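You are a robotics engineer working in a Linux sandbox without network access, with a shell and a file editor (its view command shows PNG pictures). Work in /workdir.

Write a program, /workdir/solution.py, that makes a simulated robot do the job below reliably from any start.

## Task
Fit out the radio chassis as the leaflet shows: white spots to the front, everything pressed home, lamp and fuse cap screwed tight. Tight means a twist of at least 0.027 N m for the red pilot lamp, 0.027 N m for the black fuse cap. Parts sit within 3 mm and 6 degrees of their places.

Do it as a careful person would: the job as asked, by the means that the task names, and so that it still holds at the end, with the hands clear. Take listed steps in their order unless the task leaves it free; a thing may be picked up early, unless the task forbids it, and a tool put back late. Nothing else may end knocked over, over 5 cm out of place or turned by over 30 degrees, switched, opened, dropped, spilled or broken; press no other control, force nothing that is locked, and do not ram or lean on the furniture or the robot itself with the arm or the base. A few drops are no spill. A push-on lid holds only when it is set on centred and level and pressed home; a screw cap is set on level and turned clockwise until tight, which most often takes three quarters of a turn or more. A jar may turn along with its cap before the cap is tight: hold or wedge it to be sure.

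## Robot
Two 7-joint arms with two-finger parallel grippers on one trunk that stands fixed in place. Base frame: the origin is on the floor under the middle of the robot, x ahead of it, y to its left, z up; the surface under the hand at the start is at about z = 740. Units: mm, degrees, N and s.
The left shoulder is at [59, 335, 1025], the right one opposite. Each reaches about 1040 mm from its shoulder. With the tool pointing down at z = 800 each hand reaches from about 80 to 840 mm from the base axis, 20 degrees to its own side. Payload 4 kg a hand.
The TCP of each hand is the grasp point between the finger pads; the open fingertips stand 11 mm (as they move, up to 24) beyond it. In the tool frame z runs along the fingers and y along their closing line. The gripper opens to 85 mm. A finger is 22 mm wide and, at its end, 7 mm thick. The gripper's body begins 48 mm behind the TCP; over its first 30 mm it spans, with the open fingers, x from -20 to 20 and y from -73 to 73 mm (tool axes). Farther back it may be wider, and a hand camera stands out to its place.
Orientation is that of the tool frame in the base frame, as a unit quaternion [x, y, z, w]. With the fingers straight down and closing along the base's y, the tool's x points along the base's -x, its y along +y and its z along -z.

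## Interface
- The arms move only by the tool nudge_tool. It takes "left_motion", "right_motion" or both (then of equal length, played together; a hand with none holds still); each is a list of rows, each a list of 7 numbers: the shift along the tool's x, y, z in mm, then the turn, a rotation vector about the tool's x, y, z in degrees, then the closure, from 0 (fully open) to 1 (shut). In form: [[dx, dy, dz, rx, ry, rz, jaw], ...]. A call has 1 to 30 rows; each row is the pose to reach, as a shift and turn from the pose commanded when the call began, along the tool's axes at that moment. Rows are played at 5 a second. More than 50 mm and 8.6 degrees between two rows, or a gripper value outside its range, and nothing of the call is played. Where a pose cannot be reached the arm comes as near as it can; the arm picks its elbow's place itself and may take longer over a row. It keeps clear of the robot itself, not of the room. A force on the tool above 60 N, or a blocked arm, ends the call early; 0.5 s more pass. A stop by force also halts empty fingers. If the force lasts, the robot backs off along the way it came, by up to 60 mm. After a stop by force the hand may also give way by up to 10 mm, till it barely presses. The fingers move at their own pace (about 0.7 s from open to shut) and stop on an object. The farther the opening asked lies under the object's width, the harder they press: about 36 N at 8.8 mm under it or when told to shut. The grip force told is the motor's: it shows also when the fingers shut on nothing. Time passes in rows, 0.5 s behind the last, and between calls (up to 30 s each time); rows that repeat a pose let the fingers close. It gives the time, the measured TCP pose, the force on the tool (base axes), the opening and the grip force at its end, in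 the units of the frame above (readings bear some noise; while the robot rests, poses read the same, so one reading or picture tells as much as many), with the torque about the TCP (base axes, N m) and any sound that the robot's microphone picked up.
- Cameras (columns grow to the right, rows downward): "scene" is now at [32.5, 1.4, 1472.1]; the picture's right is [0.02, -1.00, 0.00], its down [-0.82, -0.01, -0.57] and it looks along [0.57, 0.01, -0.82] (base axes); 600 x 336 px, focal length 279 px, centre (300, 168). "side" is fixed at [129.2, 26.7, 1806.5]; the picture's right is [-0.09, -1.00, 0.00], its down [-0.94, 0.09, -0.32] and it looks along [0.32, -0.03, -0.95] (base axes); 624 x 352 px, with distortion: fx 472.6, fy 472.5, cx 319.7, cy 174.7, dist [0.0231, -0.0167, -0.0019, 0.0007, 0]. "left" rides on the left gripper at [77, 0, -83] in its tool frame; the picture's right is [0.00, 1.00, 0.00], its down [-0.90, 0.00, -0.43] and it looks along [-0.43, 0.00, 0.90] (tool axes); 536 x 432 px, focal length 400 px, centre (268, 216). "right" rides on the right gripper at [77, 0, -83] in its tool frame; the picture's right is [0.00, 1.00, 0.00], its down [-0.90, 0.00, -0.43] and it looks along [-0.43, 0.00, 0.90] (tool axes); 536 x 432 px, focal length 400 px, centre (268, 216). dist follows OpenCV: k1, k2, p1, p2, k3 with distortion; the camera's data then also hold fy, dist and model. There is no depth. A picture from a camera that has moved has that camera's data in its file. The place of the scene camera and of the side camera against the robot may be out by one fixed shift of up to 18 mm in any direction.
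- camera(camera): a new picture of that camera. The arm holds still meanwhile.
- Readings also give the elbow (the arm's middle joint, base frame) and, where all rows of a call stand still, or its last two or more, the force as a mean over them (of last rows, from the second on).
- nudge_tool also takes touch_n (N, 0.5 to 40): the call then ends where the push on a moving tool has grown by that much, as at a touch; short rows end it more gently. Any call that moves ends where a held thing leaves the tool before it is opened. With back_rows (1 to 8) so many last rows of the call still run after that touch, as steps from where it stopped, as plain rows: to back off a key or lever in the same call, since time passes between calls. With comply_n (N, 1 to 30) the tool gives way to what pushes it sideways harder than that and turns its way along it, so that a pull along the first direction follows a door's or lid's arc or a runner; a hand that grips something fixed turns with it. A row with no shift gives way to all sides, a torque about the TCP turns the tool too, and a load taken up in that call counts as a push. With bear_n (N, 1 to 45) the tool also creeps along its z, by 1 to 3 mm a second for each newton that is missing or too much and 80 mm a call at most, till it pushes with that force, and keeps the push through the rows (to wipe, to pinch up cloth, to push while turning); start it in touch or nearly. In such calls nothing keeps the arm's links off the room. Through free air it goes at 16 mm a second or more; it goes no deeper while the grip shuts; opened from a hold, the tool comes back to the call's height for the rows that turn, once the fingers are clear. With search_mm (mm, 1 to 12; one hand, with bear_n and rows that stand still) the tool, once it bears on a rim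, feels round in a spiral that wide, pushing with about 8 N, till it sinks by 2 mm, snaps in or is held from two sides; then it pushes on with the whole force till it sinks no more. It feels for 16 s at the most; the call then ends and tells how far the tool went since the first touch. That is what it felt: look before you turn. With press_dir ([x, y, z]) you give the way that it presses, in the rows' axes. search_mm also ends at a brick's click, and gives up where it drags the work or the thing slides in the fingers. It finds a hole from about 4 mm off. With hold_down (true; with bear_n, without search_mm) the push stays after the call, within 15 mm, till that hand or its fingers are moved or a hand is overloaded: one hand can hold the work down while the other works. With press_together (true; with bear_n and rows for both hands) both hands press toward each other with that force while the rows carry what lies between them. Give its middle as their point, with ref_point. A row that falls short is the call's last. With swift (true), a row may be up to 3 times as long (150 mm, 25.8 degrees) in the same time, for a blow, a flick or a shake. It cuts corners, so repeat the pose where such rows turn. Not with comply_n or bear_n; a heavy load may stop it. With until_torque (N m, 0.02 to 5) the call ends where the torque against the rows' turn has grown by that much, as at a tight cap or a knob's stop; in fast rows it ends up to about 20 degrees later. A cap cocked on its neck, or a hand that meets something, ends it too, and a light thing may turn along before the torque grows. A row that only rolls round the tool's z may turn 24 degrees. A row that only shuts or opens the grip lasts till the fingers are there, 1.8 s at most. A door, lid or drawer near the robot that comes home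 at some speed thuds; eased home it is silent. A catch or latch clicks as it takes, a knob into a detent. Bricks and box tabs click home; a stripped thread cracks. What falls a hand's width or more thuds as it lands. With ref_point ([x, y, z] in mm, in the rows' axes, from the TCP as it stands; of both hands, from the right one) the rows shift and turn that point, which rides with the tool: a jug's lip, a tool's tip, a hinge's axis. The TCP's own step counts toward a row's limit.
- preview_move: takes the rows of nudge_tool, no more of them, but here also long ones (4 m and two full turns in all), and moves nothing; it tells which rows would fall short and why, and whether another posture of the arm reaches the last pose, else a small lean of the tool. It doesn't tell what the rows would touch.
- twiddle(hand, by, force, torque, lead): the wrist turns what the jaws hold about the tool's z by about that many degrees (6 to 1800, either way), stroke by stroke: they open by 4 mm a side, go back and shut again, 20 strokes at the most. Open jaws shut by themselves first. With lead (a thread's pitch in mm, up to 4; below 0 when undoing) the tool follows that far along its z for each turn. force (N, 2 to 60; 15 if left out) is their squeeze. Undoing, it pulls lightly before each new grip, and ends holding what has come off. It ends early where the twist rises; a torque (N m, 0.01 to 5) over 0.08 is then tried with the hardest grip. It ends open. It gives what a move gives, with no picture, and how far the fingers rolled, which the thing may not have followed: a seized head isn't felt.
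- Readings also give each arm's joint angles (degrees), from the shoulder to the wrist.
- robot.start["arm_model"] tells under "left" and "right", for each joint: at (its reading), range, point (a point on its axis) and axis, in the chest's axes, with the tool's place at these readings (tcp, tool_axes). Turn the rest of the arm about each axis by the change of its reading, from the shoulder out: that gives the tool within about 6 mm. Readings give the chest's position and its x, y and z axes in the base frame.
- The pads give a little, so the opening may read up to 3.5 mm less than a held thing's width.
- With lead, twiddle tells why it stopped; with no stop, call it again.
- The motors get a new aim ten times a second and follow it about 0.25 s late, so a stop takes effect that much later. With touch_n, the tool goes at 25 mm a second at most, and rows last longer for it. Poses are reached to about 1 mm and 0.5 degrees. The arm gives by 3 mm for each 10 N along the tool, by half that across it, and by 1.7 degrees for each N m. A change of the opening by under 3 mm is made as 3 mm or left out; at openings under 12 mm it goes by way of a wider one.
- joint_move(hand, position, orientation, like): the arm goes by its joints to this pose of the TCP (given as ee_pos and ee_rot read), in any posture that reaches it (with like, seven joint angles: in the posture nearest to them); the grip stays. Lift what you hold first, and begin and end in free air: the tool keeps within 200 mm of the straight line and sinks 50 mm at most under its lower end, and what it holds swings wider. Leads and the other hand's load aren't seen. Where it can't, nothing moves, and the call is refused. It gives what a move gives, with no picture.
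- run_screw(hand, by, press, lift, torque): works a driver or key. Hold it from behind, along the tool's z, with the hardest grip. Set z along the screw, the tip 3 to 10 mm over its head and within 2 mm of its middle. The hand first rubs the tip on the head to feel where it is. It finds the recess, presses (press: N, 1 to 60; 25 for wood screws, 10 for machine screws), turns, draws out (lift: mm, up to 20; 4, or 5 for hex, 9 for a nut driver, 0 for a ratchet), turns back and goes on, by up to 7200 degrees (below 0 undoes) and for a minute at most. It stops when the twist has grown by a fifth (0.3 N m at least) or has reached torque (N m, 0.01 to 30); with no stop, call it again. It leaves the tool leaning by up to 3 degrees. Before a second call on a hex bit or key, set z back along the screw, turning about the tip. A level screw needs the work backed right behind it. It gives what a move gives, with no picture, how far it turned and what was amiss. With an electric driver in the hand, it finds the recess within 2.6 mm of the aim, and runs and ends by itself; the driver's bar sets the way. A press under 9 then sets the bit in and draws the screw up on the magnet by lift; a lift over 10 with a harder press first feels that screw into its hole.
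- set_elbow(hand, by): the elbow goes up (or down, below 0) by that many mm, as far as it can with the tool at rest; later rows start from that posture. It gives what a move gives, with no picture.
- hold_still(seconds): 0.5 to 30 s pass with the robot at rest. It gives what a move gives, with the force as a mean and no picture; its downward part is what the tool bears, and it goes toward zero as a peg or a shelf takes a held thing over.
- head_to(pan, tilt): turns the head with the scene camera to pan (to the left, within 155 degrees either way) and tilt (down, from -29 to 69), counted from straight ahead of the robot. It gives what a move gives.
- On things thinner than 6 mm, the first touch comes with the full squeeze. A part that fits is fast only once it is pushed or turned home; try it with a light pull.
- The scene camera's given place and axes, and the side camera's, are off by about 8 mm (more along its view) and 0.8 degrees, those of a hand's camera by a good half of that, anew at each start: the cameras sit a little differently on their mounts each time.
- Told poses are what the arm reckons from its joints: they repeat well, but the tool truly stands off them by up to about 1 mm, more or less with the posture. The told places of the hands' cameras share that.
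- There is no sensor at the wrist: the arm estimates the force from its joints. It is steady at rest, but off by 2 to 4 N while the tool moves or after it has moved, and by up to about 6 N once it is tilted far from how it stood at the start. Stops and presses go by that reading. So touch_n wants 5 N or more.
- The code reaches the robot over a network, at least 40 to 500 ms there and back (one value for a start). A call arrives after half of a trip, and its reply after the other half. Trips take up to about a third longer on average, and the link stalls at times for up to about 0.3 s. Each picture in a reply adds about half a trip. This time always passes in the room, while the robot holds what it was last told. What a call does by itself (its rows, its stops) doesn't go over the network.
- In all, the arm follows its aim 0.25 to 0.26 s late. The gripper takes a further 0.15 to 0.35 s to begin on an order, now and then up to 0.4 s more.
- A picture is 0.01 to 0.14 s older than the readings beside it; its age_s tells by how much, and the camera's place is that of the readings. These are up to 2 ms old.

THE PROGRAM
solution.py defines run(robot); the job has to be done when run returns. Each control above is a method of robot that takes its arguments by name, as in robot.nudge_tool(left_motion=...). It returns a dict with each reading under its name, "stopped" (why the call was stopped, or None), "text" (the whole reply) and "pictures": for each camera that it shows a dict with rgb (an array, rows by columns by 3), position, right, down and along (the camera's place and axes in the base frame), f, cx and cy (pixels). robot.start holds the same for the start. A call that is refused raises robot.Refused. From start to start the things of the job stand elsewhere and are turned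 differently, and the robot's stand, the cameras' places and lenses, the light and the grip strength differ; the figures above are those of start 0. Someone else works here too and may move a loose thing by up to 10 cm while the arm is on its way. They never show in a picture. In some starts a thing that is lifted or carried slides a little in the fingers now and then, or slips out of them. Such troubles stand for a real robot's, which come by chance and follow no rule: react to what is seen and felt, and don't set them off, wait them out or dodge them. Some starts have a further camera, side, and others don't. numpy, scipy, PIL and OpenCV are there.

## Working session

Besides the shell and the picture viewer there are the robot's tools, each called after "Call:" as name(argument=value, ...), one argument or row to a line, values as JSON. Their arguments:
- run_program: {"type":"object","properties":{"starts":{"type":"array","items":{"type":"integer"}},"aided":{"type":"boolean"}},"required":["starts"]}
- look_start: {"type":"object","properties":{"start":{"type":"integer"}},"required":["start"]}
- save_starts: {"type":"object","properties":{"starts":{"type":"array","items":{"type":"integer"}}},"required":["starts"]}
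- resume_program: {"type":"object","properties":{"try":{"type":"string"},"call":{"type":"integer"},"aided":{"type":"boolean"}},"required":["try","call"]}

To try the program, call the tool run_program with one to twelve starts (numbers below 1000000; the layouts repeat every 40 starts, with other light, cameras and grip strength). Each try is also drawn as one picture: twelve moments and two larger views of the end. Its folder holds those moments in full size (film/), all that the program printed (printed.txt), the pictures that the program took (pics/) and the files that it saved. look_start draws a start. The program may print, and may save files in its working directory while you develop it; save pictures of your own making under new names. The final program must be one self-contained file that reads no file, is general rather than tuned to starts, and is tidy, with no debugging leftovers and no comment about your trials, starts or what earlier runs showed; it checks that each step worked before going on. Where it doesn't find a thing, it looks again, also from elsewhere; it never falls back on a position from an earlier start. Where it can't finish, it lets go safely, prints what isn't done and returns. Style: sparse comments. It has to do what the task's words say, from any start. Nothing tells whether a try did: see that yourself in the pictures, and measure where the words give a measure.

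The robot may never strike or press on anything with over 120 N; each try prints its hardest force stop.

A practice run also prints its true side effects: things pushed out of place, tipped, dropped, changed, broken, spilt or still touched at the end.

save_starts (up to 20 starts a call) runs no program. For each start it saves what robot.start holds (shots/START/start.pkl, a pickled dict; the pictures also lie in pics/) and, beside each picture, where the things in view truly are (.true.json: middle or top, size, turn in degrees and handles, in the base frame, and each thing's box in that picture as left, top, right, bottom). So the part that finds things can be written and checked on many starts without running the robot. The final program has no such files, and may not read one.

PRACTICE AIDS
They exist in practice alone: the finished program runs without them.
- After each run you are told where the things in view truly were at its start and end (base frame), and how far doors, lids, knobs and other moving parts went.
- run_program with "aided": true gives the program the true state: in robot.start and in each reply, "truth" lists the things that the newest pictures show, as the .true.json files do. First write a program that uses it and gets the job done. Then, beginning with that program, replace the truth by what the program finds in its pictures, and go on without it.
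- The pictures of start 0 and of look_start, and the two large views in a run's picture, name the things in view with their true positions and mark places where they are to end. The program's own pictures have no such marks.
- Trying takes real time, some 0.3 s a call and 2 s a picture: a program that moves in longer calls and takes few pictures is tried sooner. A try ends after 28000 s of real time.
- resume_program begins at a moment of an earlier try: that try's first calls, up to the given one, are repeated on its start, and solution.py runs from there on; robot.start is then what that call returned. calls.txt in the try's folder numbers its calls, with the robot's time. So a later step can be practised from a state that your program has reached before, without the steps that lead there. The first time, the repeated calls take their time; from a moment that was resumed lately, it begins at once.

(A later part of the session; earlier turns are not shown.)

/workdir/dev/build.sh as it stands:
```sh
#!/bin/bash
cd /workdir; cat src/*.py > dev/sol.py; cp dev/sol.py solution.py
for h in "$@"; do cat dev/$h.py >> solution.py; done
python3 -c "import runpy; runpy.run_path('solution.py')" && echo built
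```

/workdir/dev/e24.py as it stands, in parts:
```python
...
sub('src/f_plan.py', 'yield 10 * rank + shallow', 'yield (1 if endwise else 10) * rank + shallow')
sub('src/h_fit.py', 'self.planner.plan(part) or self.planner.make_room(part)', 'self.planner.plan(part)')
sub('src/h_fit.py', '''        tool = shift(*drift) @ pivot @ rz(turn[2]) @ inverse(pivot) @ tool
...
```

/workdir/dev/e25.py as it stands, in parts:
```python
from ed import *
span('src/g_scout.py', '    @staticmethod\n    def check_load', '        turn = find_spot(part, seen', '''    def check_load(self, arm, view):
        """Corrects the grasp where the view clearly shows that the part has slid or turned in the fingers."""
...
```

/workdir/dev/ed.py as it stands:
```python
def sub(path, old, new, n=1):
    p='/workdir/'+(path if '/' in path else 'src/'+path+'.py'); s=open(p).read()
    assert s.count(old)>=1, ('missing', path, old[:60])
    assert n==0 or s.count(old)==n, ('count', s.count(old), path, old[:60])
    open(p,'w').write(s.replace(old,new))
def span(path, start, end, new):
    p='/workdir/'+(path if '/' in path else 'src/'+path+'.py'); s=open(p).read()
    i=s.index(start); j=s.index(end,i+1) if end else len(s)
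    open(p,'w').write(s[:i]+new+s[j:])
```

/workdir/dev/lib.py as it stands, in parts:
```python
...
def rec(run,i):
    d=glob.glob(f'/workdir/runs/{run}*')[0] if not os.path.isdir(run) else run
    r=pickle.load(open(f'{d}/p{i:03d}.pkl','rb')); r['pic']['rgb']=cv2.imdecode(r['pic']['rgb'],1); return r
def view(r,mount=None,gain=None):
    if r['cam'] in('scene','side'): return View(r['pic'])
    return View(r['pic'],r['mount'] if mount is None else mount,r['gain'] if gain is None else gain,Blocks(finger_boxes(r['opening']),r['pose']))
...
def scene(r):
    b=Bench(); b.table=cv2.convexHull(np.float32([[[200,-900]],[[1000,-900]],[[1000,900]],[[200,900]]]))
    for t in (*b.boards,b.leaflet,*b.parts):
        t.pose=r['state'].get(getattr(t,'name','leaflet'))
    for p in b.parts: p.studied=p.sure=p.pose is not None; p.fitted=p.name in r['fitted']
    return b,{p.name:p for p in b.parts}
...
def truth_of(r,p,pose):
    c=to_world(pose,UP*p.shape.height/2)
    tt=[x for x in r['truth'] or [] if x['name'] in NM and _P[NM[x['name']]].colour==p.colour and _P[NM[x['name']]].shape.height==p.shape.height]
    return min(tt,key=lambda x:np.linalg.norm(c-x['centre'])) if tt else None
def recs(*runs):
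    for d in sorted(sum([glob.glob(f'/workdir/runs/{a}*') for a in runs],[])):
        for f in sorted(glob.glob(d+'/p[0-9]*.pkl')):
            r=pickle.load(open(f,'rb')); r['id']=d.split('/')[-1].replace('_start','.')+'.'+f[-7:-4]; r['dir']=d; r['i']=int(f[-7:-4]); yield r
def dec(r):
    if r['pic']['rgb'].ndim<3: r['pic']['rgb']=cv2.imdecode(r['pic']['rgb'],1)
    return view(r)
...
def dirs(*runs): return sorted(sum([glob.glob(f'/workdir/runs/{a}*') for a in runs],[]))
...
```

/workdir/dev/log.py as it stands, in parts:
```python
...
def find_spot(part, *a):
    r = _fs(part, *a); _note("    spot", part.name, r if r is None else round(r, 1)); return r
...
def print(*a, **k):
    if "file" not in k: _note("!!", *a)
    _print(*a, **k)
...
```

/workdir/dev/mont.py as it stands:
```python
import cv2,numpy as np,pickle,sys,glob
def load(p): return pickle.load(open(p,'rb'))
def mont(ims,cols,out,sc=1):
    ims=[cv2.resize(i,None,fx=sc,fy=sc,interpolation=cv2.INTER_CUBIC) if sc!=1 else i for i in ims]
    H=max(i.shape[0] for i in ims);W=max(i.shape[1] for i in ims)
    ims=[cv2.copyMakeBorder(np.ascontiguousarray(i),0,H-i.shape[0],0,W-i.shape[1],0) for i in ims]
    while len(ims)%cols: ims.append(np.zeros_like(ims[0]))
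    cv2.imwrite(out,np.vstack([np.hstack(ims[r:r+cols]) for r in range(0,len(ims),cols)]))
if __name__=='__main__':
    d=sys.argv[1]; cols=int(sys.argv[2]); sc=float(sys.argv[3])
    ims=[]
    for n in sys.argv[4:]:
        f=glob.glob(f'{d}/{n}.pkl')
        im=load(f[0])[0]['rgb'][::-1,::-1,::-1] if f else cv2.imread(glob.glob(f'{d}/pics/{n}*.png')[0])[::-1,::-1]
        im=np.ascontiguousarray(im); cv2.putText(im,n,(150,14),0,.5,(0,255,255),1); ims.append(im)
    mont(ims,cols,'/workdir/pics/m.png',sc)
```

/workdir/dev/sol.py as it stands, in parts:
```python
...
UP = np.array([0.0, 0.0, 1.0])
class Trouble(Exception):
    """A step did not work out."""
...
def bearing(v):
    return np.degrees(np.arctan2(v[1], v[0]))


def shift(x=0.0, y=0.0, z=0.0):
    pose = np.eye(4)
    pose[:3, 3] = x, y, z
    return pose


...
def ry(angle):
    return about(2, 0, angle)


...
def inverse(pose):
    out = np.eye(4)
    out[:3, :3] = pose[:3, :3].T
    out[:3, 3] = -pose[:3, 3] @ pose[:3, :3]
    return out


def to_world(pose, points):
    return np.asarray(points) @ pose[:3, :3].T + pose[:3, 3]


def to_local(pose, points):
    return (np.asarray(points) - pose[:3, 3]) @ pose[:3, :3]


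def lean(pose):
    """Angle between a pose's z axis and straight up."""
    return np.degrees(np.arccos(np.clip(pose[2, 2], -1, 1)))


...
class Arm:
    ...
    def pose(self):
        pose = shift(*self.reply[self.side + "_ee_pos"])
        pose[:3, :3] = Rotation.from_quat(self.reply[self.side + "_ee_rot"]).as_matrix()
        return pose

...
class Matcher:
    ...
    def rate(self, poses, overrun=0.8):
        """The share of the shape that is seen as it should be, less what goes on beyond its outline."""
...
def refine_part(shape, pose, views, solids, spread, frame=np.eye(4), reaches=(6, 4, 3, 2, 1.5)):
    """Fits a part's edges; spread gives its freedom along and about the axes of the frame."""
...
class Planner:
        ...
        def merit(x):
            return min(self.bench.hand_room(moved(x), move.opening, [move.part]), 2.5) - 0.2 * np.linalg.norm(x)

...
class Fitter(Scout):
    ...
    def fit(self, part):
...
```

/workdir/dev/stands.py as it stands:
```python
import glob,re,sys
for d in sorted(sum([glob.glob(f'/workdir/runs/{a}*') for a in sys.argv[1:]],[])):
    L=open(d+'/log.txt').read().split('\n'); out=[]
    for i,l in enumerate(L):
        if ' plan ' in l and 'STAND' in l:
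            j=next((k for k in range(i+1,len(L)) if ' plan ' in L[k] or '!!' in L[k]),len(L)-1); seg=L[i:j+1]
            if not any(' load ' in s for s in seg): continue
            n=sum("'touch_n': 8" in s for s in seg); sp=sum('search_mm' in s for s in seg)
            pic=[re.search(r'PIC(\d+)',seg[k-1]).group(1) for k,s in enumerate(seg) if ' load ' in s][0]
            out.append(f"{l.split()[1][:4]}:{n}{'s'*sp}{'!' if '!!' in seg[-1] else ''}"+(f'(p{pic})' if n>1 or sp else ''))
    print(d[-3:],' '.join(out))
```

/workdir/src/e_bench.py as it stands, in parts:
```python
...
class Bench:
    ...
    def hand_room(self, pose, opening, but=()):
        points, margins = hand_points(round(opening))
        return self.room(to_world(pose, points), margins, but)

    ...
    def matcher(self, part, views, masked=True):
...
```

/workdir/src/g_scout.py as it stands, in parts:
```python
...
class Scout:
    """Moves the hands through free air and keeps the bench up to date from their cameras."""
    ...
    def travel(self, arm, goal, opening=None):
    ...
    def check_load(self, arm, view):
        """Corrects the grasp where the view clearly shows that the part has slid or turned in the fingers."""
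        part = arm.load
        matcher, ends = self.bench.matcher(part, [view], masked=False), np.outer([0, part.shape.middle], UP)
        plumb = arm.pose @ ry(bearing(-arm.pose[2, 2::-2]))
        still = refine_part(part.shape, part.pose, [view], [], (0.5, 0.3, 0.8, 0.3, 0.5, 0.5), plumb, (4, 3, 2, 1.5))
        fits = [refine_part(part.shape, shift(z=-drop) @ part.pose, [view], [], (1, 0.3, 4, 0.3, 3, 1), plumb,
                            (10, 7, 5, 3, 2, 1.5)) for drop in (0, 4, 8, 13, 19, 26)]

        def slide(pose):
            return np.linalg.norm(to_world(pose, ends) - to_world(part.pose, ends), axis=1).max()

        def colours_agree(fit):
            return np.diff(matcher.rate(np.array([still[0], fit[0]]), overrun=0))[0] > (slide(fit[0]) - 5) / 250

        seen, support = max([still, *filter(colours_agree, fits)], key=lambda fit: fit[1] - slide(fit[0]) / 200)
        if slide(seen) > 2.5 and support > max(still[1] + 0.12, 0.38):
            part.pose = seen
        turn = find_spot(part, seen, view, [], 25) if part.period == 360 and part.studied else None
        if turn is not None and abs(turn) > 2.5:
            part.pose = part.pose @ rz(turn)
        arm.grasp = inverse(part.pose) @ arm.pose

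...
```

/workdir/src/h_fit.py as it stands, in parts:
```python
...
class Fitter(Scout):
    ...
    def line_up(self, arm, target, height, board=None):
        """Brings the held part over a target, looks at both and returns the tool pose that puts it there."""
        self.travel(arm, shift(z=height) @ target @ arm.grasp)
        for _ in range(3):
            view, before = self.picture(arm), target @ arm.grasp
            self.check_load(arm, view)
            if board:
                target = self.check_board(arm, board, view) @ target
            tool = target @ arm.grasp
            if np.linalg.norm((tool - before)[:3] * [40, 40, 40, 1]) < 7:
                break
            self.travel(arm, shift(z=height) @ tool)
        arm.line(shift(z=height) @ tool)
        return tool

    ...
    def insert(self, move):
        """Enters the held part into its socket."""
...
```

View /workdir/pics/m.png

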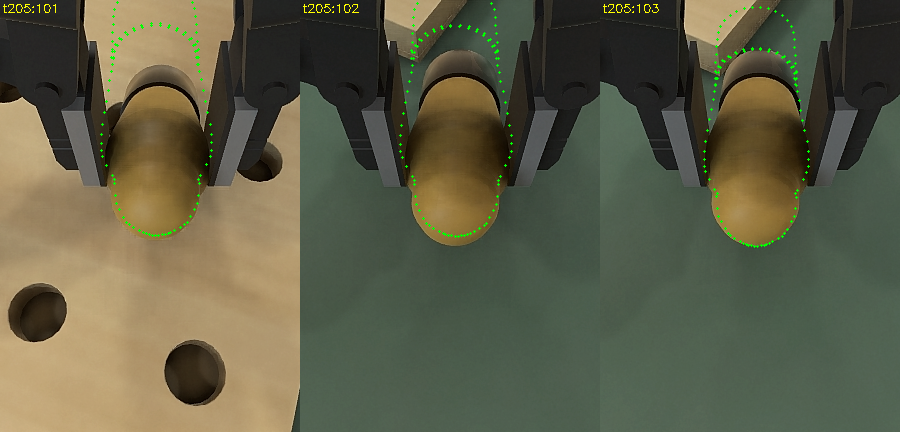

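```bash
cd /workdir && python3 - <<'EOF'
import sys; sys.path.insert(0,'dev')
from ed import *
sub('src/g_scout.py', '''        fits = [refine_part(part.shape, shift(z=-drop) @ part.pose, [view], [], (1, 0.3, 4, 0.3, 3, 1), plumb,
                            (10, 7, 5, 3, 2, 1.5)) for drop in (0, 4, 8, 13, 19, 26)]
''', '''        pads = arm.pose @ shift(z=14)
        slips = [shift(z=-drop) for drop in (0, 4, 8, 13, 19, 26)]
        slips += [pads @ ry(droop) @ inverse(pads) for droop in (-40, -26, -13, 13, 26, 40)] * int(still[1] < 0.3)
        fits = [refine_part(part.shape, slip @ part.pose, [view], [], (1, 0.3, 4, 0.3, 3, 1), plumb,
                            (10, 7, 5, 3, 2, 1.5)) for slip in slips]
''')
sub('src/h_fit.py', '''                break
            self.travel(arm, shift(z=height) @ tool)
''', '''                break
            if board is self.bench.chassis and self.bench.hand_room(tool, arm.opening, [arm.load]) < -1:
                raise Trouble("it has shifted too far in the fingers")
            self.travel(arm, shift(z=height) @ tool)
''')
EOF
dev/build.sh log; cd dev; cat > t_load2.py <<'EOF'
from lib import *
import types
n=0
for r in recs(*sys.argv[1:]):
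    if not r.get('load'): continue
    v=dec(r); b,P=scene(r); part=P[r['load']]; n+=1; part.studied=False
    arm=types.SimpleNamespace(load=part,pose=r['pose']); before=part.pose
    Scout.check_load(types.SimpleNamespace(bench=b),arm,v)
    t=truth_of(r,part,before); e=lambda p: np.linalg.norm(to_world(p,UP*part.shape.height/2)-t['centre']) if t else np.nan
    s=np.linalg.norm((part.pose-before)[:3,3])
    if s>5.5 or 5<e(part.pose)<40: print(r['id'][4:],part.name[:9],f'slide {s:.1f} err {e(before):.1f}>{e(part.pose):.1f} lean {lean(before):.0f}>{lean(part.pose):.0f}',t and t['tilt'],flush=True)
EOF
(python3 t_load2.py 017 > /tmp/l1.txt &); python3 t_load2.py 018 015; sleep 3; cat /tmp/l1.txt
```

```text
built
133.077 yellow co slide 7.8 err 8.1>1.0 lean 90>117 112
133.078 yellow co slide 0.0 err 9.1>9.1 lean 90>90 108
200.067 can over  slide 8.1 err 8.4>0.5 lean 0>1 0
205.041 crystal slide 0.0 err 21.3>21.3 lean 0>0 1
205.101 gold valv slide 0.0 err 16.3>16.3 lean 88>88 60
205.102 gold valv slide 9.8 err 13.3>6.0 lean 88>87 68
205.103 gold valv slide 0.0 err 6.5>6.5 lean 88>88 69
211.040 capacitor slide 10.7 err 10.2>0.5 lean 0>0 1
218.079 clear val slide 7.4 err nan>nan lean 0>1 None
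176.067 clear val slide 9.0 err nan>nan lean 85>80 None
182.088 green coi slide 0.0 err 7.5>7.5 lean 0>0 3
184.117 red valve slide 10.3 err 3.2>0.9 lean 88>98 98
196.043 crystal slide 0.0 err 11.1>11.1 lean 90>90 77
```

```bash
cd /workdir/dev; python3 - <<'EOF'
from lib import *
for run,i in (('018_start205',101),('018_start205',102),('017_start196',42),('017_start182',88)):
    r=rec(run,i); v=view(r); b,P=scene(r); part=P[r['load']]; pose=r['pose']; t=truth_of(r,part,part.pose)
    e=lambda p: np.linalg.norm(to_world(p,UP*part.shape.height/2)-t['centre'])
    plumb = pose @ ry(bearing(-pose[2, 2::-2])); pads=pose@shift(z=14); m=b.matcher(part,[v],masked=False); o=[]
    for d in (-40,-26,-13,0,13,26,40):
        q,s=refine_part(part.shape,pads@ry(d)@inverse(pads)@part.pose,[v],[],(1,.3,4,.3,3,1),plumb,(10,7,5,3,2,1.5)); o.append(f'{d}: e{e(q):.0f} s{s*100:.0f} r{m.rate(q[None],0)[0]*100:.0f}')
    print(i,' | '.join(o))
EOF
```

```text
101 -40: e26 s26 r4 | -26: e24 s18 r-0 | -13: e20 s20 r-2 | 0: e15 s19 r-8 | 13: e6 s25 r8 | 26: e4 s25 r11 | 40: e2 s27 r20
102 -40: e22 s27 r16 | -26: e21 s8 r12 | -13: e16 s23 r10 | 0: e9 s26 r12 | 13: e6 s35 r17 | 26: e3 s21 r26 | 40: e2 s24 r21
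42 -40: e7 s25 r23 | -26: e4 s45 r38 | -13: e3 s35 r40 | 0: e3 s12 r49 | 13: e3 s62 r44 | 26: e1 s46 r40 | 40: e5 s26 r27
88 -40: e8 s39 r21 | -26: e4 s39 r25 | -13: e4 s47 r29 | 0: e7 s32 r26 | 13: e11 s39 r16 | 26: e16 s39 r11 | 40: e20 s34 r7
```

```bash
cd /workdir && python3 - <<'EOF'
import sys; sys.path.insert(0,'dev')
from ed import *
span('src/g_scout.py', '        def colours_agree(fit):', '        turn = find_spot(part, seen', '''        def merit(fit):
            return fit[1] + 2 * matcher.rate(fit[0][None], overrun=0)[0] - slide(fit[0]) / 80

        seen, support = best = max(still, *fits, key=merit)
        if slide(seen) > 2.5 and merit(best) > merit(still) + (0.1 if support > 0.38 else 0.25):
            part.pose = seen
''')
EOF
dev/build.sh log; cd dev; (python3 t_load2.py 017 > /tmp/l1.txt &); python3 t_load2.py 018 015; sleep 3; cat /tmp/l1.txt
```

```text
built
133.077 yellow co slide 7.8 err 8.1>1.0 lean 90>117 112
133.078 yellow co slide 0.0 err 9.1>9.1 lean 90>90 108
200.067 can over  slide 8.1 err 8.4>0.5 lean 0>1 0
205.041 crystal slide 0.0 err 21.3>21.3 lean 0>0 1
205.101 gold valv slide 26.3 err 16.3>13.4 lean 88>88 60
205.102 gold valv slide 30.6 err 13.3>12.5 lean 88>79 68
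205.103 gold valv slide 21.5 err 6.5>10.9 lean 88>78 69
211.040 capacitor slide 10.7 err 10.2>0.5 lean 0>0 1
218.079 clear val slide 7.4 err nan>nan lean 0>1 None
176.067 clear val slide 9.0 err nan>nan lean 85>80 None
182.088 green coi slide 0.0 err 7.5>7.5 lean 0>0 3
184.117 red valve slide 8.2 err 3.2>2.1 lean 88>97 98
196.042 crystal slide 9.7 err 1.9>3.1 lean 90>74 75
196.043 crystal slide 0.0 err 11.1>11.1 lean 90>90 77
196.080 clear val slide 5.5 err nan>nan lean 0>1 None
```

Call:
run_program(
  starts=[250,251,215,217,219,220,221,225,226,228,229,231],
  aided=true,
)

```text
start 250: the program ran to its end; ended at 1258 s after 528 calls; force stops 0; side effects: none; picture: runs/019_start250/film.png
truly, at the start (base frame, mm): radio chassis middle [623.0, -50.0, 793.0], turned -85.0 degrees; black fuse cap middle [607.0, -402.0, 762.0], turned -85.0 degrees; red pilot lamp middle [600.0, -323.0, 764.0], turned -85.0 degrees; tuning knob middle [524.0, -369.0, 768.0], turned -85.0 degrees; small radio knob middle [517.0, -290.0, 768.0], turned -85.0 degrees; small radio knob middle [530.0, -449.0, 768.0], turned -85.0 degrees; black crystal holder middle [643.0, 341.0, 768.0], turned -75.0 degrees; orange capacitor middle [566.0, 156.0, 782.0], turned -85.0 degrees; green plug-in coil middle [489.0, 399.0, 754.0], turned -112.0 degrees; yellow plug-in coil middle [403.0, 212.0, 754.0], turned -172.0 degrees; blue plug-in coil middle [688.0, 414.0, 754.0], turned -171.0 degrees; screening can middle [686.0, -275.0, 791.0], turned -85.0 degrees; screening can middle [693.0, -355.0, 791.0], turned -85.0 degrees; screening can middle [700.0, -435.0, 791.0], turned -85.0 degrees; red radio valve middle [651.0, 223.0, 793.0], turned -85.0 degrees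; gold radio valve middle [756.0, 227.0, 756.0], turned -165.0 degrees
truly, at the end (base frame, mm): radio chassis middle [623.0, -51.0, 793.0], turned -85.0 degrees; black fuse cap middle [622.0, -189.0, 809.0], turned -56.0 degrees; red pilot lamp middle [559.0, -112.0, 812.0], turned 10.0 degrees; tuning knob middle [545.0, 65.0, 807.0], turned -35.0 degrees; small radio knob middle [550.0, 4.0, 807.0], turned -53.0 degrees; small radio knob middle [555.0, -52.0, 807.0], turned -49.0 degrees; black crystal holder middle [566.0, -174.0, 804.0], turned -85.0 degrees; orange capacitor middle [624.0, -139.0, 818.0], turned -85.0 degrees; green plug-in coil middle [613.0, 71.0, 813.0], turned -85.0 degrees; yellow plug-in coil middle [619.0, -1.0, 813.0], turned -85.0 degrees; screening can middle [619.0, -1.0, 826.0], turned -57.0 degrees; screening can middle [613.0, 71.0, 826.0], turned -43.0 degrees; screening can middle [624.0, -73.0, 826.0], turned -46.0 degrees; red radio valve middle [678.0, 82.0, 829.0], turned -85.0 degrees; gold radio valve middle [683.0, 21.0, 829.0], turned -85.0 degrees; grey radio valve middle [688.0, -40.0, 834.0], turned -85.0 degrees
gold valve: the hand was stopped on its way down
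All parts are fitted.
real 1882 cpu 40 pics 96

start 251: the program ran to its end; ended at 1243 s after 550 calls; force stops 0; side effects: none; picture: runs/019_start251/film.png
truly, at the start (base frame, mm): radio chassis middle [458.0, -38.0, 793.0], turned 8.0 degrees; black fuse cap middle [409.0, -377.0, 762.0], turned -89.0 degrees; red pilot lamp middle [408.0, -297.0, 764.0], turned -89.0 degrees; tuning knob middle [329.0, -338.0, 768.0], turned -89.0 degrees; small radio knob middle [327.0, -258.0, 768.0], turned -89.0 degrees; small radio knob middle [330.0, -418.0, 768.0], turned -89.0 degrees; black crystal holder middle [587.0, 244.0, 750.0], turned 171.0 degrees; orange capacitor middle [277.0, 339.0, 755.0], turned 171.0 degrees; green plug-in coil middle [442.0, 339.0, 778.0], turned -93.0 degrees; yellow plug-in coil middle [439.0, 279.0, 778.0], turned -93.0 degrees; blue plug-in coil middle [513.0, 474.0, 754.0], turned 57.0 degrees; screening can middle [497.0, -256.0, 791.0], turned -89.0 degrees; screening can middle [499.0, -336.0, 791.0], turned -89.0 degrees; screening can middle [500.0, -416.0, 791.0], turned -89.0 degrees; red radio valve middle [529.0, 275.0, 793.0], turned -93.0 degrees; gold radio valve middle [535.0, 394.0, 793.0], turned -93.0 degrees
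truly, at the end (base frame, mm): radio chassis middle [458.0, -38.0, 793.0], turned 8.0 degrees; black fuse cap middle [596.0, -30.0, 809.0], turned -47.0 degrees; red pilot lamp middle [523.0, -98.0, 812.0], turned 2.0 degrees; tuning knob middle [347.0, -123.0, 807.0], turned -44.0 degrees; small radio knob middle [408.0, -114.0, 807.0], turned -67.0 degrees; small radio knob middle [464.0, -106.0, 807.0], turned -36.0 degrees; black crystal holder middle [584.0, -87.0, 804.0], turned -172.0 degrees; orange capacitor middle [546.0, -32.0, 818.0], turned 8.0 degrees; green plug-in coil middle [337.0, -56.0, 813.0], turned 8.0 degrees; yellow plug-in coil middle [408.0, -46.0, 813.0], turned 8.0 degrees; blue plug-in coil middle [479.0, -35.0, 813.0], turned 8.0 degrees; screening can middle [408.0, -46.0, 826.0], turned -65.0 degrees; screening can middle [337.0, -56.0, 826.0], turned -39.0 degrees; screening can middle [479.0, -35.0, 826.0], turned -39.0 degrees; red radio valve middle [321.0, 9.0, 829.0], turned 8.0 degrees; gold radio valve middle [382.0, 17.0, 829.0], turned 8.0 degrees
clear valve: it is not where it was
All parts are fitted.
real 1618 cpu 55 pics 110

start 215: the program ran to its end; ended at 1188 s after 559 calls; force stops 0; side effects: none; picture: runs/019_start215/film.png
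truly, at the start (base frame, mm): radio chassis middle [626.0, 13.0, 793.0], turned -86.0 degrees; black fuse cap middle [605.0, -349.0, 762.0], turned -89.0 degrees; red pilot lamp middle [604.0, -269.0, 764.0], turned -89.0 degrees; tuning knob middle [524.0, -310.0, 768.0], turned -89.0 degrees; small radio knob middle [523.0, -230.0, 768.0], turned -89.0 degrees; small radio knob middle [525.0, -390.0, 768.0], turned -89.0 degrees; black crystal holder middle [422.0, 307.0, 755.0], turned -46.0 degrees; orange capacitor middle [655.0, 317.0, 782.0], turned 4.0 degrees; green plug-in coil middle [414.0, 361.0, 754.0], turned -12.0 degrees; yellow plug-in coil middle [424.0, 189.0, 754.0], turned -175.0 degrees; blue plug-in coil middle [475.0, 305.0, 778.0], turned 4.0 degrees; screening can middle [693.0, -228.0, 791.0], turned -89.0 degrees; screening can middle [694.0, -308.0, 791.0], turned -89.0 degrees; screening can middle [695.0, -388.0, 791.0], turned -89.0 degrees; red radio valve middle [589.0, 403.0, 793.0], turned 4.0 degrees; gold radio valve middle [700.0, 469.0, 756.0], turned -102.0 degrees
truly, at the end (base frame, mm): radio chassis middle [626.0, 13.0, 793.0], turned -86.0 degrees; black fuse cap middle [623.0, -126.0, 809.0], turned -69.0 degrees; red pilot lamp middle [562.0, -48.0, 812.0], turned -3.0 degrees; tuning knob middle [550.0, 130.0, 807.0], turned -47.0 degrees; small radio knob middle [558.0, 12.0, 807.0], turned -82.0 degrees; small radio knob middle [554.0, 68.0, 807.0], turned -38.0 degrees; black crystal holder middle [568.0, -109.0, 804.0], turned -86.0 degrees; orange capacitor middle [625.0, -76.0, 818.0], turned -86.0 degrees; green plug-in coil middle [618.0, 134.0, 813.0], turned -86.0 degrees; yellow plug-in coil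 middle [623.0, 62.0, 813.0], turned -86.0 degrees; blue plug-in coil middle [627.0, -9.0, 813.0], turned -86.0 degrees; screening can middle [627.0, -9.0, 826.0], turned -64.0 degrees; screening can middle [618.0, 134.0, 826.0], turned -43.0 degrees; screening can middle [623.0, 62.0, 826.0], turned -44.0 degrees; red radio valve middle [683.0, 145.0, 829.0], turned -86.0 degrees; gold radio valve middle [687.0, 84.0, 829.0], turned -86.0 degrees
tone knob: the fingers did not close on it
All parts are fitted.
real 1765 cpu 49 pics 105

start 217: the program ran to its end; ended at 1136 s after 540 calls; force stops 0; side effects: none; picture: runs/019_start217/film.png
truly, at the start (base frame, mm): radio chassis middle [493.0, 8.0, 793.0], turned -90.0 degrees; black fuse cap middle [462.0, -372.0, 762.0], turned -91.0 degrees; red pilot lamp middle [463.0, -292.0, 764.0], turned -91.0 degrees; tuning knob middle [382.0, -331.0, 768.0], turned -91.0 degrees; small radio knob middle [383.0, -251.0, 768.0], turned -91.0 degrees; small radio knob middle [381.0, -411.0, 768.0], turned -91.0 degrees; black crystal holder middle [394.0, 466.0, 750.0], turned 95.0 degrees; orange capacitor middle [451.0, 238.0, 782.0], turned -90.0 degrees; green plug-in coil middle [635.0, 246.0, 754.0], turned -5.0 degrees; yellow plug-in coil middle [451.0, 298.0, 778.0], turned -90.0 degrees; blue plug-in coil middle [450.0, 418.0, 778.0], turned -90.0 degrees; screening can middle [553.0, -254.0, 791.0], turned -91.0 degrees; screening can middle [552.0, -334.0, 791.0], turned -91.0 degrees; screening can middle [551.0, -413.0, 791.0], turned -91.0 degrees; red radio valve middle [541.0, 298.0, 793.0], turned -90.0 degrees; gold radio valve middle [652.0, 330.0, 756.0], turned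 -99.0 degrees
truly, at the end (base frame, mm): radio chassis middle [493.0, 8.0, 793.0], turned -89.0 degrees; black fuse cap middle [482.0, -130.0, 809.0], turned -55.0 degrees; red pilot lamp middle [426.0, -49.0, 812.0], turned -9.0 degrees; tuning knob middle [424.0, 129.0, 807.0], turned -44.0 degrees; small radio knob middle [425.0, 67.0, 807.0], turned -57.0 degrees; small radio knob middle [425.0, 11.0, 807.0], turned -34.0 degrees; black crystal holder middle [428.0, -111.0, 804.0], turned -89.0 degrees; orange capacitor middle [488.0, -80.0, 818.0], turned -89.0 degrees; green plug-in coil middle [492.0, 130.0, 813.0], turned -89.0 degrees; blue plug-in coil middle [493.0, -14.0, 813.0], turned -89.0 degrees; screening can middle [493.0, -14.0, 826.0], turned -70.0 degrees; screening can middle [492.0, 130.0, 826.0], turned -37.0 degrees; screening can middle [493.0, 58.0, 826.0], turned -35.0 degrees; red radio valve middle [558.0, 136.0, 829.0], turned -89.0 degrees; gold radio valve middle [559.0, 75.0, 829.0], turned -89.0 degrees; grey radio valve middle [559.0, 14.0, 834.0], turned -89.0 degrees
All parts are fitted.
real 1641 cpu 31 pics 95

start 219: the program ran to its end; ended at 1130 s after 523 calls; force stops 0; side effects: none; picture: runs/019_start219/film.png
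truly, at the start (base frame, mm): radio chassis middle [464.0, 5.0, 793.0], turned 22.0 degrees; black fuse cap middle [493.0, -365.0, 762.0], turned -85.0 degrees; red pilot lamp middle [486.0, -285.0, 764.0], turned -85.0 degrees; tuning knob middle [410.0, -332.0, 768.0], turned -85.0 degrees; small radio knob middle [403.0, -252.0, 768.0], turned -85.0 degrees; small radio knob middle [417.0, -412.0, 768.0], turned -85.0 degrees; black crystal holder middle [312.0, 443.0, 756.0], turned -162.0 degrees; orange capacitor middle [417.0, 226.0, 782.0], turned -82.0 degrees; green plug-in coil middle [400.0, 345.0, 778.0], turned -82.0 degrees; yellow plug-in coil middle [578.0, 341.0, 754.0], turned 20.0 degrees; blue plug-in coil middle [376.0, 456.0, 754.0], turned -80.0 degrees; screening can middle [573.0, -238.0, 791.0], turned -85.0 degrees; screening can middle [579.0, -317.0, 791.0], turned -85.0 degrees; screening can middle [586.0, -397.0, 791.0], turned -85.0 degrees; red radio valve middle [395.0, 516.0, 756.0], turned 106.0 degrees; gold radio valve middle [481.0, 417.0, 793.0], turned -82.0 degrees
truly, at the end (base frame, mm): radio chassis middle [464.0, 5.0, 793.0], turned 22.0 degrees; black fuse cap middle [596.0, 46.0, 809.0], turned -52.0 degrees; red pilot lamp middle [542.0, -37.0, 812.0], turned 12.0 degrees; tuning knob middle [377.0, -105.0, 807.0], turned -50.0 degrees; small radio knob middle [434.0, -81.0, 807.0], turned -71.0 degrees; small radio knob middle [486.0, -60.0, 807.0], turned -41.0 degrees; black crystal holder middle [598.0, -12.0, 804.0], turned 22.0 degrees; orange capacitor middle [548.0, 32.0, 818.0], turned 22.0 degrees; green plug-in coil middle [351.0, -42.0, 813.0], turned 22.0 degrees; yellow plug-in coil middle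 [418.0, -14.0, 813.0], turned 22.0 degrees; blue plug-in coil middle [484.0, 13.0, 813.0], turned 22.0 degrees; screening can middle [418.0, -14.0, 826.0], turned -61.0 degrees; screening can middle [351.0, -42.0, 826.0], turned -44.0 degrees; screening can middle [484.0, 13.0, 826.0], turned -39.0 degrees; red radio valve middle [321.0, 17.0, 829.0], turned 22.0 degrees; gold radio valve middle [377.0, 40.0, 829.0], turned 22.0 degrees
All parts are fitted.
real 1645 cpu 36 pics 93

start 220: the program ran to its end; ended at 1339 s after 719 calls; force stops 0; side effects: none; picture: runs/019_start220/film.png
truly, at the start (base frame, mm): radio chassis middle [451.0, -44.0, 793.0], turned -88.0 degrees; black fuse cap middle [425.0, -422.0, 762.0], turned -84.0 degrees; red pilot lamp middle [416.0, -342.0, 764.0], turned -84.0 degrees; tuning knob middle [341.0, -391.0, 768.0], turned -84.0 degrees; small radio knob middle [332.0, -311.0, 768.0], turned -84.0 degrees; small radio knob middle [350.0, -470.0, 768.0], turned -84.0 degrees; black crystal holder middle [286.0, 126.0, 750.0], turned -103.0 degrees; orange capacitor middle [589.0, 273.0, 755.0], turned 165.0 degrees; green plug-in coil middle [398.0, 304.0, 778.0], turned -88.0 degrees; yellow plug-in coil middle [243.0, 275.0, 754.0], turned -10.0 degrees; blue plug-in coil middle [568.0, 420.0, 754.0], turned 50.0 degrees; screening can middle [501.0, -292.0, 791.0], turned -84.0 degrees; screening can middle [510.0, -372.0, 791.0], turned -84.0 degrees; screening can middle [519.0, -451.0, 791.0], turned -84.0 degrees; red radio valve middle [490.0, 248.0, 793.0], turned -88.0 degrees; gold radio valve middle [524.0, 452.0, 756.0], turned 162.0 degrees
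truly, at the end (base frame, mm): radio chassis middle [451.0, -44.0, 793.0], turned -88.0 degrees; black fuse cap middle [445.0, -182.0, 809.0], turned -45.0 degrees; red pilot lamp middle [385.0, -103.0, 812.0], turned -128.0 degrees; tuning knob middle [379.0, 75.0, 807.0], turned -24.0 degrees; small radio knob middle [383.0, -43.0, 807.0], turned -54.0 degrees; small radio knob middle [381.0, 13.0, 807.0], turned -7.0 degrees; black crystal holder middle [390.0, -164.0, 804.0], turned -88.0 degrees; orange capacitor middle [448.0, -132.0, 818.0], turned -88.0 degrees; green plug-in coil middle [447.0, 78.0, 813.0], turned -88.0 degrees; yellow plug-in coil middle [449.0, 6.0, 813.0], turned -88.0 degrees; blue plug-in coil middle [452.0, -66.0, 813.0], turned -88.0 degrees; screening can middle [447.0, 78.0, 826.0], turned -44.0 degrees; screening can middle [449.0, 6.0, 826.0], turned -33.0 degrees; screening can middle [452.0, -66.0, 826.0], turned -41.0 degrees; red radio valve middle [512.0, 86.0, 829.0], turned -88.0 degrees; gold radio valve middle [515.0, 25.0, 829.0], turned -88.0 degrees
grey valve: it did not go all the way down
grey valve: it is not where it was
All parts are fitted.
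real 1830 cpu 49 pics 119

start 221: the program ran to its end; ended at 1496 s after 567 calls; force stops 0; side effects: none; picture: runs/019_start221/film.png
truly, at the start (base frame, mm): radio chassis middle [584.0, -51.0, 793.0], turned -178.0 degrees; black fuse cap middle [584.0, -356.0, 762.0], turned -78.0 degrees; red pilot lamp middle [567.0, -277.0, 764.0], turned -78.0 degrees; tuning knob middle [497.0, -333.0, 768.0], turned -78.0 degrees; small radio knob middle [480.0, -255.0, 768.0], turned -78.0 degrees; small radio knob middle [514.0, -412.0, 768.0], turned -78.0 degrees; black crystal holder middle [463.0, 167.0, 756.0], turned 10.0 degrees; orange capacitor middle [687.0, 437.0, 755.0], turned 16.0 degrees; green plug-in coil middle [357.0, 364.0, 754.0], turned -39.0 degrees; yellow plug-in coil middle [542.0, 280.0, 778.0], turned -87.0 degrees; blue plug-in coil middle [414.0, 461.0, 754.0], turned -105.0 degrees; screening can middle [646.0, -219.0, 791.0], turned -78.0 degrees; screening can middle [663.0, -297.0, 791.0], turned -78.0 degrees; screening can middle [680.0, -376.0, 791.0], turned -78.0 degrees; red radio valve middle [632.0, 284.0, 793.0], turned -87.0 degrees; gold radio valve middle [627.0, 404.0, 793.0], turned -87.0 degrees
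truly, at the end (base frame, mm): radio chassis middle [583.0, -51.0, 793.0], turned -178.0 degrees; black fuse cap middle [445.0, -45.0, 809.0], turned -37.0 degrees; red pilot lamp middle [525.0, 15.0, 812.0], turned -40.0 degrees; tuning knob middle [703.0, 22.0, 807.0], turned 32.0 degrees; small radio knob middle [641.0, 19.0, 807.0], turned -54.0 degrees; small radio knob middle [585.0, 17.0, 807.0], turned -31.0 degrees; black crystal holder middle [463.0, 10.0, 804.0], turned -178.0 degrees; orange capacitor middle [495.0, -48.0, 818.0], turned -178.0 degrees; green plug-in coil middle [705.0, -46.0, 813.0], turned -178.0 degrees; yellow plug-in coil middle [633.0, -49.0, 813.0], turned -178.0 degrees; blue plug-in coil middle [562.0, -52.0, 813.0], turned -178.0 degrees; screening can middle [562.0, -52.0, 826.0], turned -61.0 degrees; screening can middle [705.0, -46.0, 826.0], turned -56.0 degrees; screening can middle [633.0, -49.0, 826.0], turned -95.0 degrees; red radio valve middle [714.0, -111.0, 829.0], turned -178.0 degrees; gold radio valve middle [653.0, -114.0, 829.0], turned -178.0 degrees
All parts are fitted.
real 2137 cpu 38 pics 103

start 225: the program ran to its end; ended at 1342 s after 628 calls; force stops 0; side effects: none; picture: runs/019_start225/film.png
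truly, at the start (base frame, mm): radio chassis middle [533.0, -92.0, 793.0], turned -166.0 degrees; black fuse cap middle [526.0, -426.0, 762.0], turned -92.0 degrees; red pilot lamp middle [529.0, -346.0, 764.0], turned -92.0 degrees; tuning knob middle [448.0, -383.0, 768.0], turned -92.0 degrees; small radio knob middle [451.0, -303.0, 768.0], turned -92.0 degrees; small radio knob middle [445.0, -463.0, 768.0], turned -92.0 degrees; black crystal holder middle [401.0, 229.0, 768.0], turned -85.0 degrees; orange capacitor middle [674.0, 168.0, 755.0], turned -179.0 degrees; green plug-in coil middle [476.0, 440.0, 754.0], turned 91.0 degrees; yellow plug-in coil middle [491.0, 237.0, 778.0], turned -85.0 degrees; blue plug-in coil middle [480.0, 356.0, 778.0], turned -85.0 degrees; screening can middle [621.0, -309.0, 791.0], turned -92.0 degrees; screening can middle [618.0, -389.0, 791.0], turned -92.0 degrees; screening can middle [615.0, -469.0, 791.0], turned -92.0 degrees; red radio valve middle [581.0, 245.0, 793.0], turned -85.0 degrees; gold radio valve middle [614.0, 436.0, 756.0], turned 103.0 degrees
truly, at the end (base frame, mm): radio chassis middle [533.0, -92.0, 793.0], turned -166.0 degrees; black fuse cap middle [396.0, -114.0, 809.0], turned -42.0 degrees; red pilot lamp middle [462.0, -40.0, 812.0], turned -40.0 degrees; tuning knob middle [635.0, 3.0, 807.0], turned -49.0 degrees; small radio knob middle [575.0, -12.0, 807.0], turned -69.0 degrees; small radio knob middle [520.0, -25.0, 807.0], turned -41.0 degrees; black crystal holder middle [402.0, -56.0, 803.0], turned -166.0 degrees; orange capacitor middle [446.0, -107.0, 818.0], turned -166.0 degrees; green plug-in coil middle [651.0, -63.0, 813.0], turned -166.0 degrees; yellow plug-in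 coil middle [581.0, -80.0, 813.0], turned -166.0 degrees; blue plug-in coil middle [511.0, -97.0, 813.0], turned -166.0 degrees; screening can middle [511.0, -97.0, 826.0], turned -75.0 degrees; screening can middle [651.0, -63.0, 826.0], turned -60.0 degrees; screening can middle [581.0, -80.0, 826.0], turned -57.0 degrees; red radio valve middle [673.0, -126.0, 829.0], turned -166.0 degrees; gold radio valve middle [614.0, -140.0, 829.0], turned -166.0 degrees
gold valve: it is not in its socket
gold valve: its white spot is not to be seen
All parts are fitted.
real 2335 cpu 39 pics 114

start 226: the program ran to its end; ended at 1286 s after 591 calls; force stops 0; side effects: none; picture: runs/019_start226/film.png
truly, at the start (base frame, mm): radio chassis middle [578.0, -41.0, 793.0], turned 107.0 degrees; black fuse cap middle [613.0, -396.0, 762.0], turned -75.0 degrees; red pilot lamp middle [592.0, -319.0, 764.0], turned -75.0 degrees; tuning knob middle [525.0, -378.0, 768.0], turned -75.0 degrees; small radio knob middle [505.0, -301.0, 768.0], turned -75.0 degrees; small radio knob middle [546.0, -455.0, 768.0], turned -75.0 degrees; black crystal holder middle [335.0, 132.0, 756.0], turned -64.0 degrees; orange capacitor middle [477.0, 184.0, 782.0], turned -77.0 degrees; green plug-in coil middle [597.0, 367.0, 754.0], turned 3.0 degrees; yellow plug-in coil middle [463.0, 242.0, 778.0], turned -77.0 degrees; blue plug-in coil middle [436.0, 359.0, 778.0], turned -77.0 degrees; screening can middle [669.0, -257.0, 791.0], turned -75.0 degrees; screening can middle [690.0, -334.0, 791.0], turned -75.0 degrees; screening can middle [710.0, -412.0, 791.0], turned -75.0 degrees; red radio valve middle [650.0, 205.0, 756.0], turned -138.0 degrees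; gold radio valve middle [658.0, 280.0, 756.0], turned -77.0 degrees
truly, at the end (base frame, mm): radio chassis middle [578.0, -41.0, 793.0], turned 107.0 degrees; black fuse cap middle [548.0, 94.0, 809.0], turned -25.0 degrees; red pilot lamp middle [626.0, 32.0, 812.0], turned -121.0 degrees; tuning knob middle [679.0, -138.0, 807.0], turned -50.0 degrees; small radio knob middle [644.0, -25.0, 807.0], turned -48.0 degrees; small radio knob middle [661.0, -79.0, 807.0], turned -46.0 degrees; black crystal holder middle [606.0, 91.0, 804.0], turned -73.0 degrees; orange capacitor middle [557.0, 44.0, 818.0], turned 107.0 degrees; green plug-in coil middle [614.0, -158.0, 813.0], turned 107.0 degrees; yellow plug-in coil middle [593.0, -89.0, 813.0], turned 107.0 degrees; blue plug-in coil middle [571.0, -20.0, 813.0], turned 107.0 degrees; screening can middle [593.0, -89.0, 826.0], turned -62.0 degrees; screening can middle [614.0, -158.0, 826.0], turned -62.0 degrees; screening can middle [571.0, -20.0, 826.0], turned -34.0 degrees; red radio valve middle [553.0, -183.0, 829.0], turned 107.0 degrees; gold radio valve middle [535.0, -126.0, 829.0], turned 107.0 degrees
tuning knob: the fingers did not close on it
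All parts are fitted.
real 1822 cpu 43 pics 109

start 228: the program ran to its end; ended at 1209 s after 570 calls; force stops 0; side effects: none; picture: runs/019_start228/film.png
truly, at the start (base frame, mm): radio chassis middle [586.0, -26.0, 793.0], turned -77.0 degrees; black fuse cap middle [617.0, -383.0, 762.0], turned -75.0 degrees; red pilot lamp middle [597.0, -305.0, 764.0], turned -75.0 degrees; tuning knob middle [529.0, -364.0, 768.0], turned -75.0 degrees; small radio knob middle [509.0, -287.0, 768.0], turned -75.0 degrees; small radio knob middle [549.0, -442.0, 768.0], turned -75.0 degrees; black crystal holder middle [504.0, 460.0, 750.0], turned -75.0 degrees; orange capacitor middle [350.0, 137.0, 755.0], turned -165.0 degrees; green plug-in coil middle [468.0, 305.0, 778.0], turned -77.0 degrees; yellow plug-in coil middle [320.0, 232.0, 754.0], turned -165.0 degrees; blue plug-in coil middle [346.0, 427.0, 754.0], turned 64.0 degrees; screening can middle [674.0, -244.0, 791.0], turned -75.0 degrees; screening can middle [694.0, -322.0, 791.0], turned -75.0 degrees; screening can middle [714.0, -399.0, 791.0], turned -75.0 degrees; red radio valve middle [569.0, 267.0, 793.0], turned -77.0 degrees; gold radio valve middle [542.0, 384.0, 793.0], turned -77.0 degrees
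truly, at the end (base frame, mm): radio chassis middle [586.0, -26.0, 793.0], turned -77.0 degrees; black fuse cap middle [605.0, -164.0, 809.0], turned -50.0 degrees; red pilot lamp middle [532.0, -96.0, 812.0], turned -56.0 degrees; tuning knob middle [492.0, 77.0, 807.0], turned -25.0 degrees; small radio knob middle [506.0, 17.0, 807.0], turned -37.0 degrees; small radio knob middle [519.0, -38.0, 807.0], turned -25.0 degrees; black crystal holder middle [548.0, -156.0, 804.0], turned -77.0 degrees; orange capacitor middle [600.0, -113.0, 818.0], turned -77.0 degrees; green plug-in coil middle [558.0, 92.0, 813.0], turned -77.0 degrees; yellow plug-in coil middle [575.0, 22.0, 813.0], turned -77.0 degrees; blue plug-in coil middle [591.0, -48.0, 813.0], turned -77.0 degrees; screening can middle [591.0, -48.0, 826.0], turned -64.0 degrees; screening can middle [558.0, 93.0, 826.0], turned -43.0 degrees; screening can middle [575.0, 22.0, 826.0], turned -38.0 degrees; red radio valve middle [621.0, 113.0, 829.0], turned -77.0 degrees; gold radio valve middle [635.0, 54.0, 829.0], turned -77.0 degrees
All parts are fitted.
real 1802 cpu 41 pics 103

start 229: the program ran to its end; ended at 1293 s after 630 calls; force stops 0; side effects: none; picture: runs/019_start229/film.png
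truly, at the start (base frame, mm): radio chassis middle [608.0, -14.0, 793.0], turned -75.0 degrees; black fuse cap middle [674.0, -372.0, 762.0], turned -71.0 degrees; red pilot lamp middle [647.0, -297.0, 764.0], turned -71.0 degrees; tuning knob middle [585.0, -361.0, 768.0], turned -71.0 degrees; small radio knob middle [558.0, -285.0, 768.0], turned -71.0 degrees; small radio knob middle [611.0, -436.0, 768.0], turned -71.0 degrees; black crystal holder middle [362.0, 139.0, 750.0], turned -145.0 degrees; orange capacitor middle [511.0, 198.0, 782.0], turned -75.0 degrees; green plug-in coil middle [481.0, 314.0, 778.0], turned -75.0 degrees; yellow plug-in coil middle [734.0, 353.0, 754.0], turned 48.0 degrees; blue plug-in coil middle [341.0, 408.0, 754.0], turned 81.0 degrees; screening can middle [719.0, -229.0, 791.0], turned -71.0 degrees; screening can middle [745.0, -305.0, 791.0], turned -71.0 degrees; screening can middle [772.0, -380.0, 791.0], turned -71.0 degrees; red radio valve middle [491.0, 481.0, 756.0], turned 90.0 degrees; gold radio valve middle [639.0, 422.0, 756.0], turned -157.0 degrees
truly, at the end (base frame, mm): radio chassis middle [608.0, -15.0, 793.0], turned -75.0 degrees; black fuse cap middle [632.0, -151.0, 809.0], turned -48.0 degrees; red pilot lamp middle [556.0, -86.0, 812.0], turned -34.0 degrees; tuning knob middle [511.0, 86.0, 807.0], turned -19.0 degrees; small radio knob middle [527.0, 26.0, 807.0], turned -46.0 degrees; small radio knob middle [541.0, -28.0, 807.0], turned -25.0 degrees; black crystal holder middle [574.0, -145.0, 804.0], turned -75.0 degrees; orange capacitor middle [625.0, -101.0, 818.0], turned -75.0 degrees; green plug-in coil middle [577.0, 103.0, 813.0], turned -75.0 degrees; yellow plug-in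 coil middle [595.0, 34.0, 813.0], turned -75.0 degrees; blue plug-in coil middle [613.0, -36.0, 813.0], turned -75.0 degrees; screening can middle [595.0, 34.0, 826.0], turned -41.0 degrees; screening can middle [577.0, 103.0, 826.0], turned -33.0 degrees; screening can middle [613.0, -36.0, 826.0], turned -36.0 degrees; red radio valve middle [639.0, 126.0, 829.0], turned -75.0 degrees; gold radio valve middle [654.0, 67.0, 829.0], turned -75.0 degrees
red valve: it slipped out of the fingers
All parts are fitted.
real 1836 cpu 42 pics 121

start 231: the program ran to its end; ended at 1223 s after 540 calls; force stops 0; side effects: none; picture: runs/019_start231/film.png
truly, at the start (base frame, mm): radio chassis middle [603.0, 56.0, 793.0], turned -83.0 degrees; black fuse cap middle [596.0, -312.0, 762.0], turned -83.0 degrees; red pilot lamp middle [586.0, -233.0, 764.0], turned -83.0 degrees; tuning knob middle [511.0, -282.0, 768.0], turned -83.0 degrees; small radio knob middle [501.0, -203.0, 768.0], turned -83.0 degrees; small radio knob middle [521.0, -362.0, 768.0], turned -83.0 degrees; black crystal holder middle [713.0, 463.0, 750.0], turned -151.0 degrees; orange capacitor middle [536.0, 279.0, 782.0], turned -83.0 degrees; green plug-in coil middle [378.0, 264.0, 754.0], turned 14.0 degrees; yellow plug-in coil middle [528.0, 339.0, 778.0], turned -83.0 degrees; blue plug-in coil middle [469.0, 526.0, 754.0], turned 117.0 degrees; screening can middle [670.0, -182.0, 791.0], turned -83.0 degrees; screening can middle [680.0, -261.0, 791.0], turned -83.0 degrees; screening can middle [690.0, -340.0, 791.0], turned -83.0 degrees; red radio valve middle [618.0, 350.0, 793.0], turned -83.0 degrees; gold radio valve middle [603.0, 469.0, 793.0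], turned -83.0 degrees
truly, at the end (base frame, mm): radio chassis middle [603.0, 56.0, 793.0], turned -83.0 degrees; black fuse cap middle [608.0, -83.0, 809.0], turned -56.0 degrees; red pilot lamp middle [543.0, -8.0, 812.0], turned -134.0 degrees; tuning knob middle [521.0, 169.0, 807.0], turned -43.0 degrees; small radio knob middle [529.0, 107.0, 807.0], turned -47.0 degrees; small radio knob middle [535.0, 52.0, 807.0], turned -35.0 degrees; black crystal holder middle [552.0, -69.0, 804.0], turned -83.0 degrees; orange capacitor middle [608.0, -32.0, 818.0], turned -83.0 degrees; yellow plug-in coil middle [597.0, 106.0, 813.0], turned -83.0 degrees; blue plug-in coil middle [606.0, 34.0, 813.0], turned -83.0 degrees; screening can middle [597.0, 106.0, 826.0], turned -58.0 degrees; screening can middle [589.0, 177.0, 826.0], turned -53.0 degrees; screening can middle [606.0, 34.0, 826.0], turned -56.0 degrees; red radio valve middle [653.0, 191.0, 829.0], turned -83.0 degrees; gold radio valve middle [661.0, 130.0, 829.0], turned -83.0 degrees; grey radio valve middle [668.0, 70.0, 834.0], turned -83.0 degrees
All parts are fitted.
real 1739 cpu 36 pics 96
```

```bash
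cd /workdir && cp -r src bak/src_07; python3 dev/stands.py 019 | tr ' ' '\n' | grep "^[0-9]\|(p" | tr '\n' ' '; cd dev; cat > ends.py <<'EOF'
from lib import *
I=[]
for d in dirs(*sys.argv[1:]):
    fs=sorted(glob.glob(d+'/p[0-9]*.pkl'))[-3:]; R=[pickle.load(open(f,'rb')) for f in fs]
    b,P=scene(R[0]); c=to_world(b.chassis.pose,(-30,60,45)); V=[dec(r) for r in R]
    v=max(V,key=lambda v:to_local(b.chassis.pose,v.eye)[1]); im=cv2.resize(np.clip(v.rgb[...,::-1]*1.2,0,255).astype(np.uint8),(240,194),interpolation=cv2.INTER_AREA); cv2.putText(im,d.split('start')[-1],(2,12),0,.4,(0,255,255),1); I.append(im)
mont(I,4,'/workdir/pics/m.png',1)
EOF
python3 ends.py 019
```

```text
215 217 clea:5(p68) 219 grey:3(p74) 220 grey:29!(p85) grey:3(p100) 221 grey:3(p87) 225 grey:5(p76) gold:2(p84) 226 gree:4(p64) 228 229 231 grey:2(p82) 250 gold:3(p86) 251 
```

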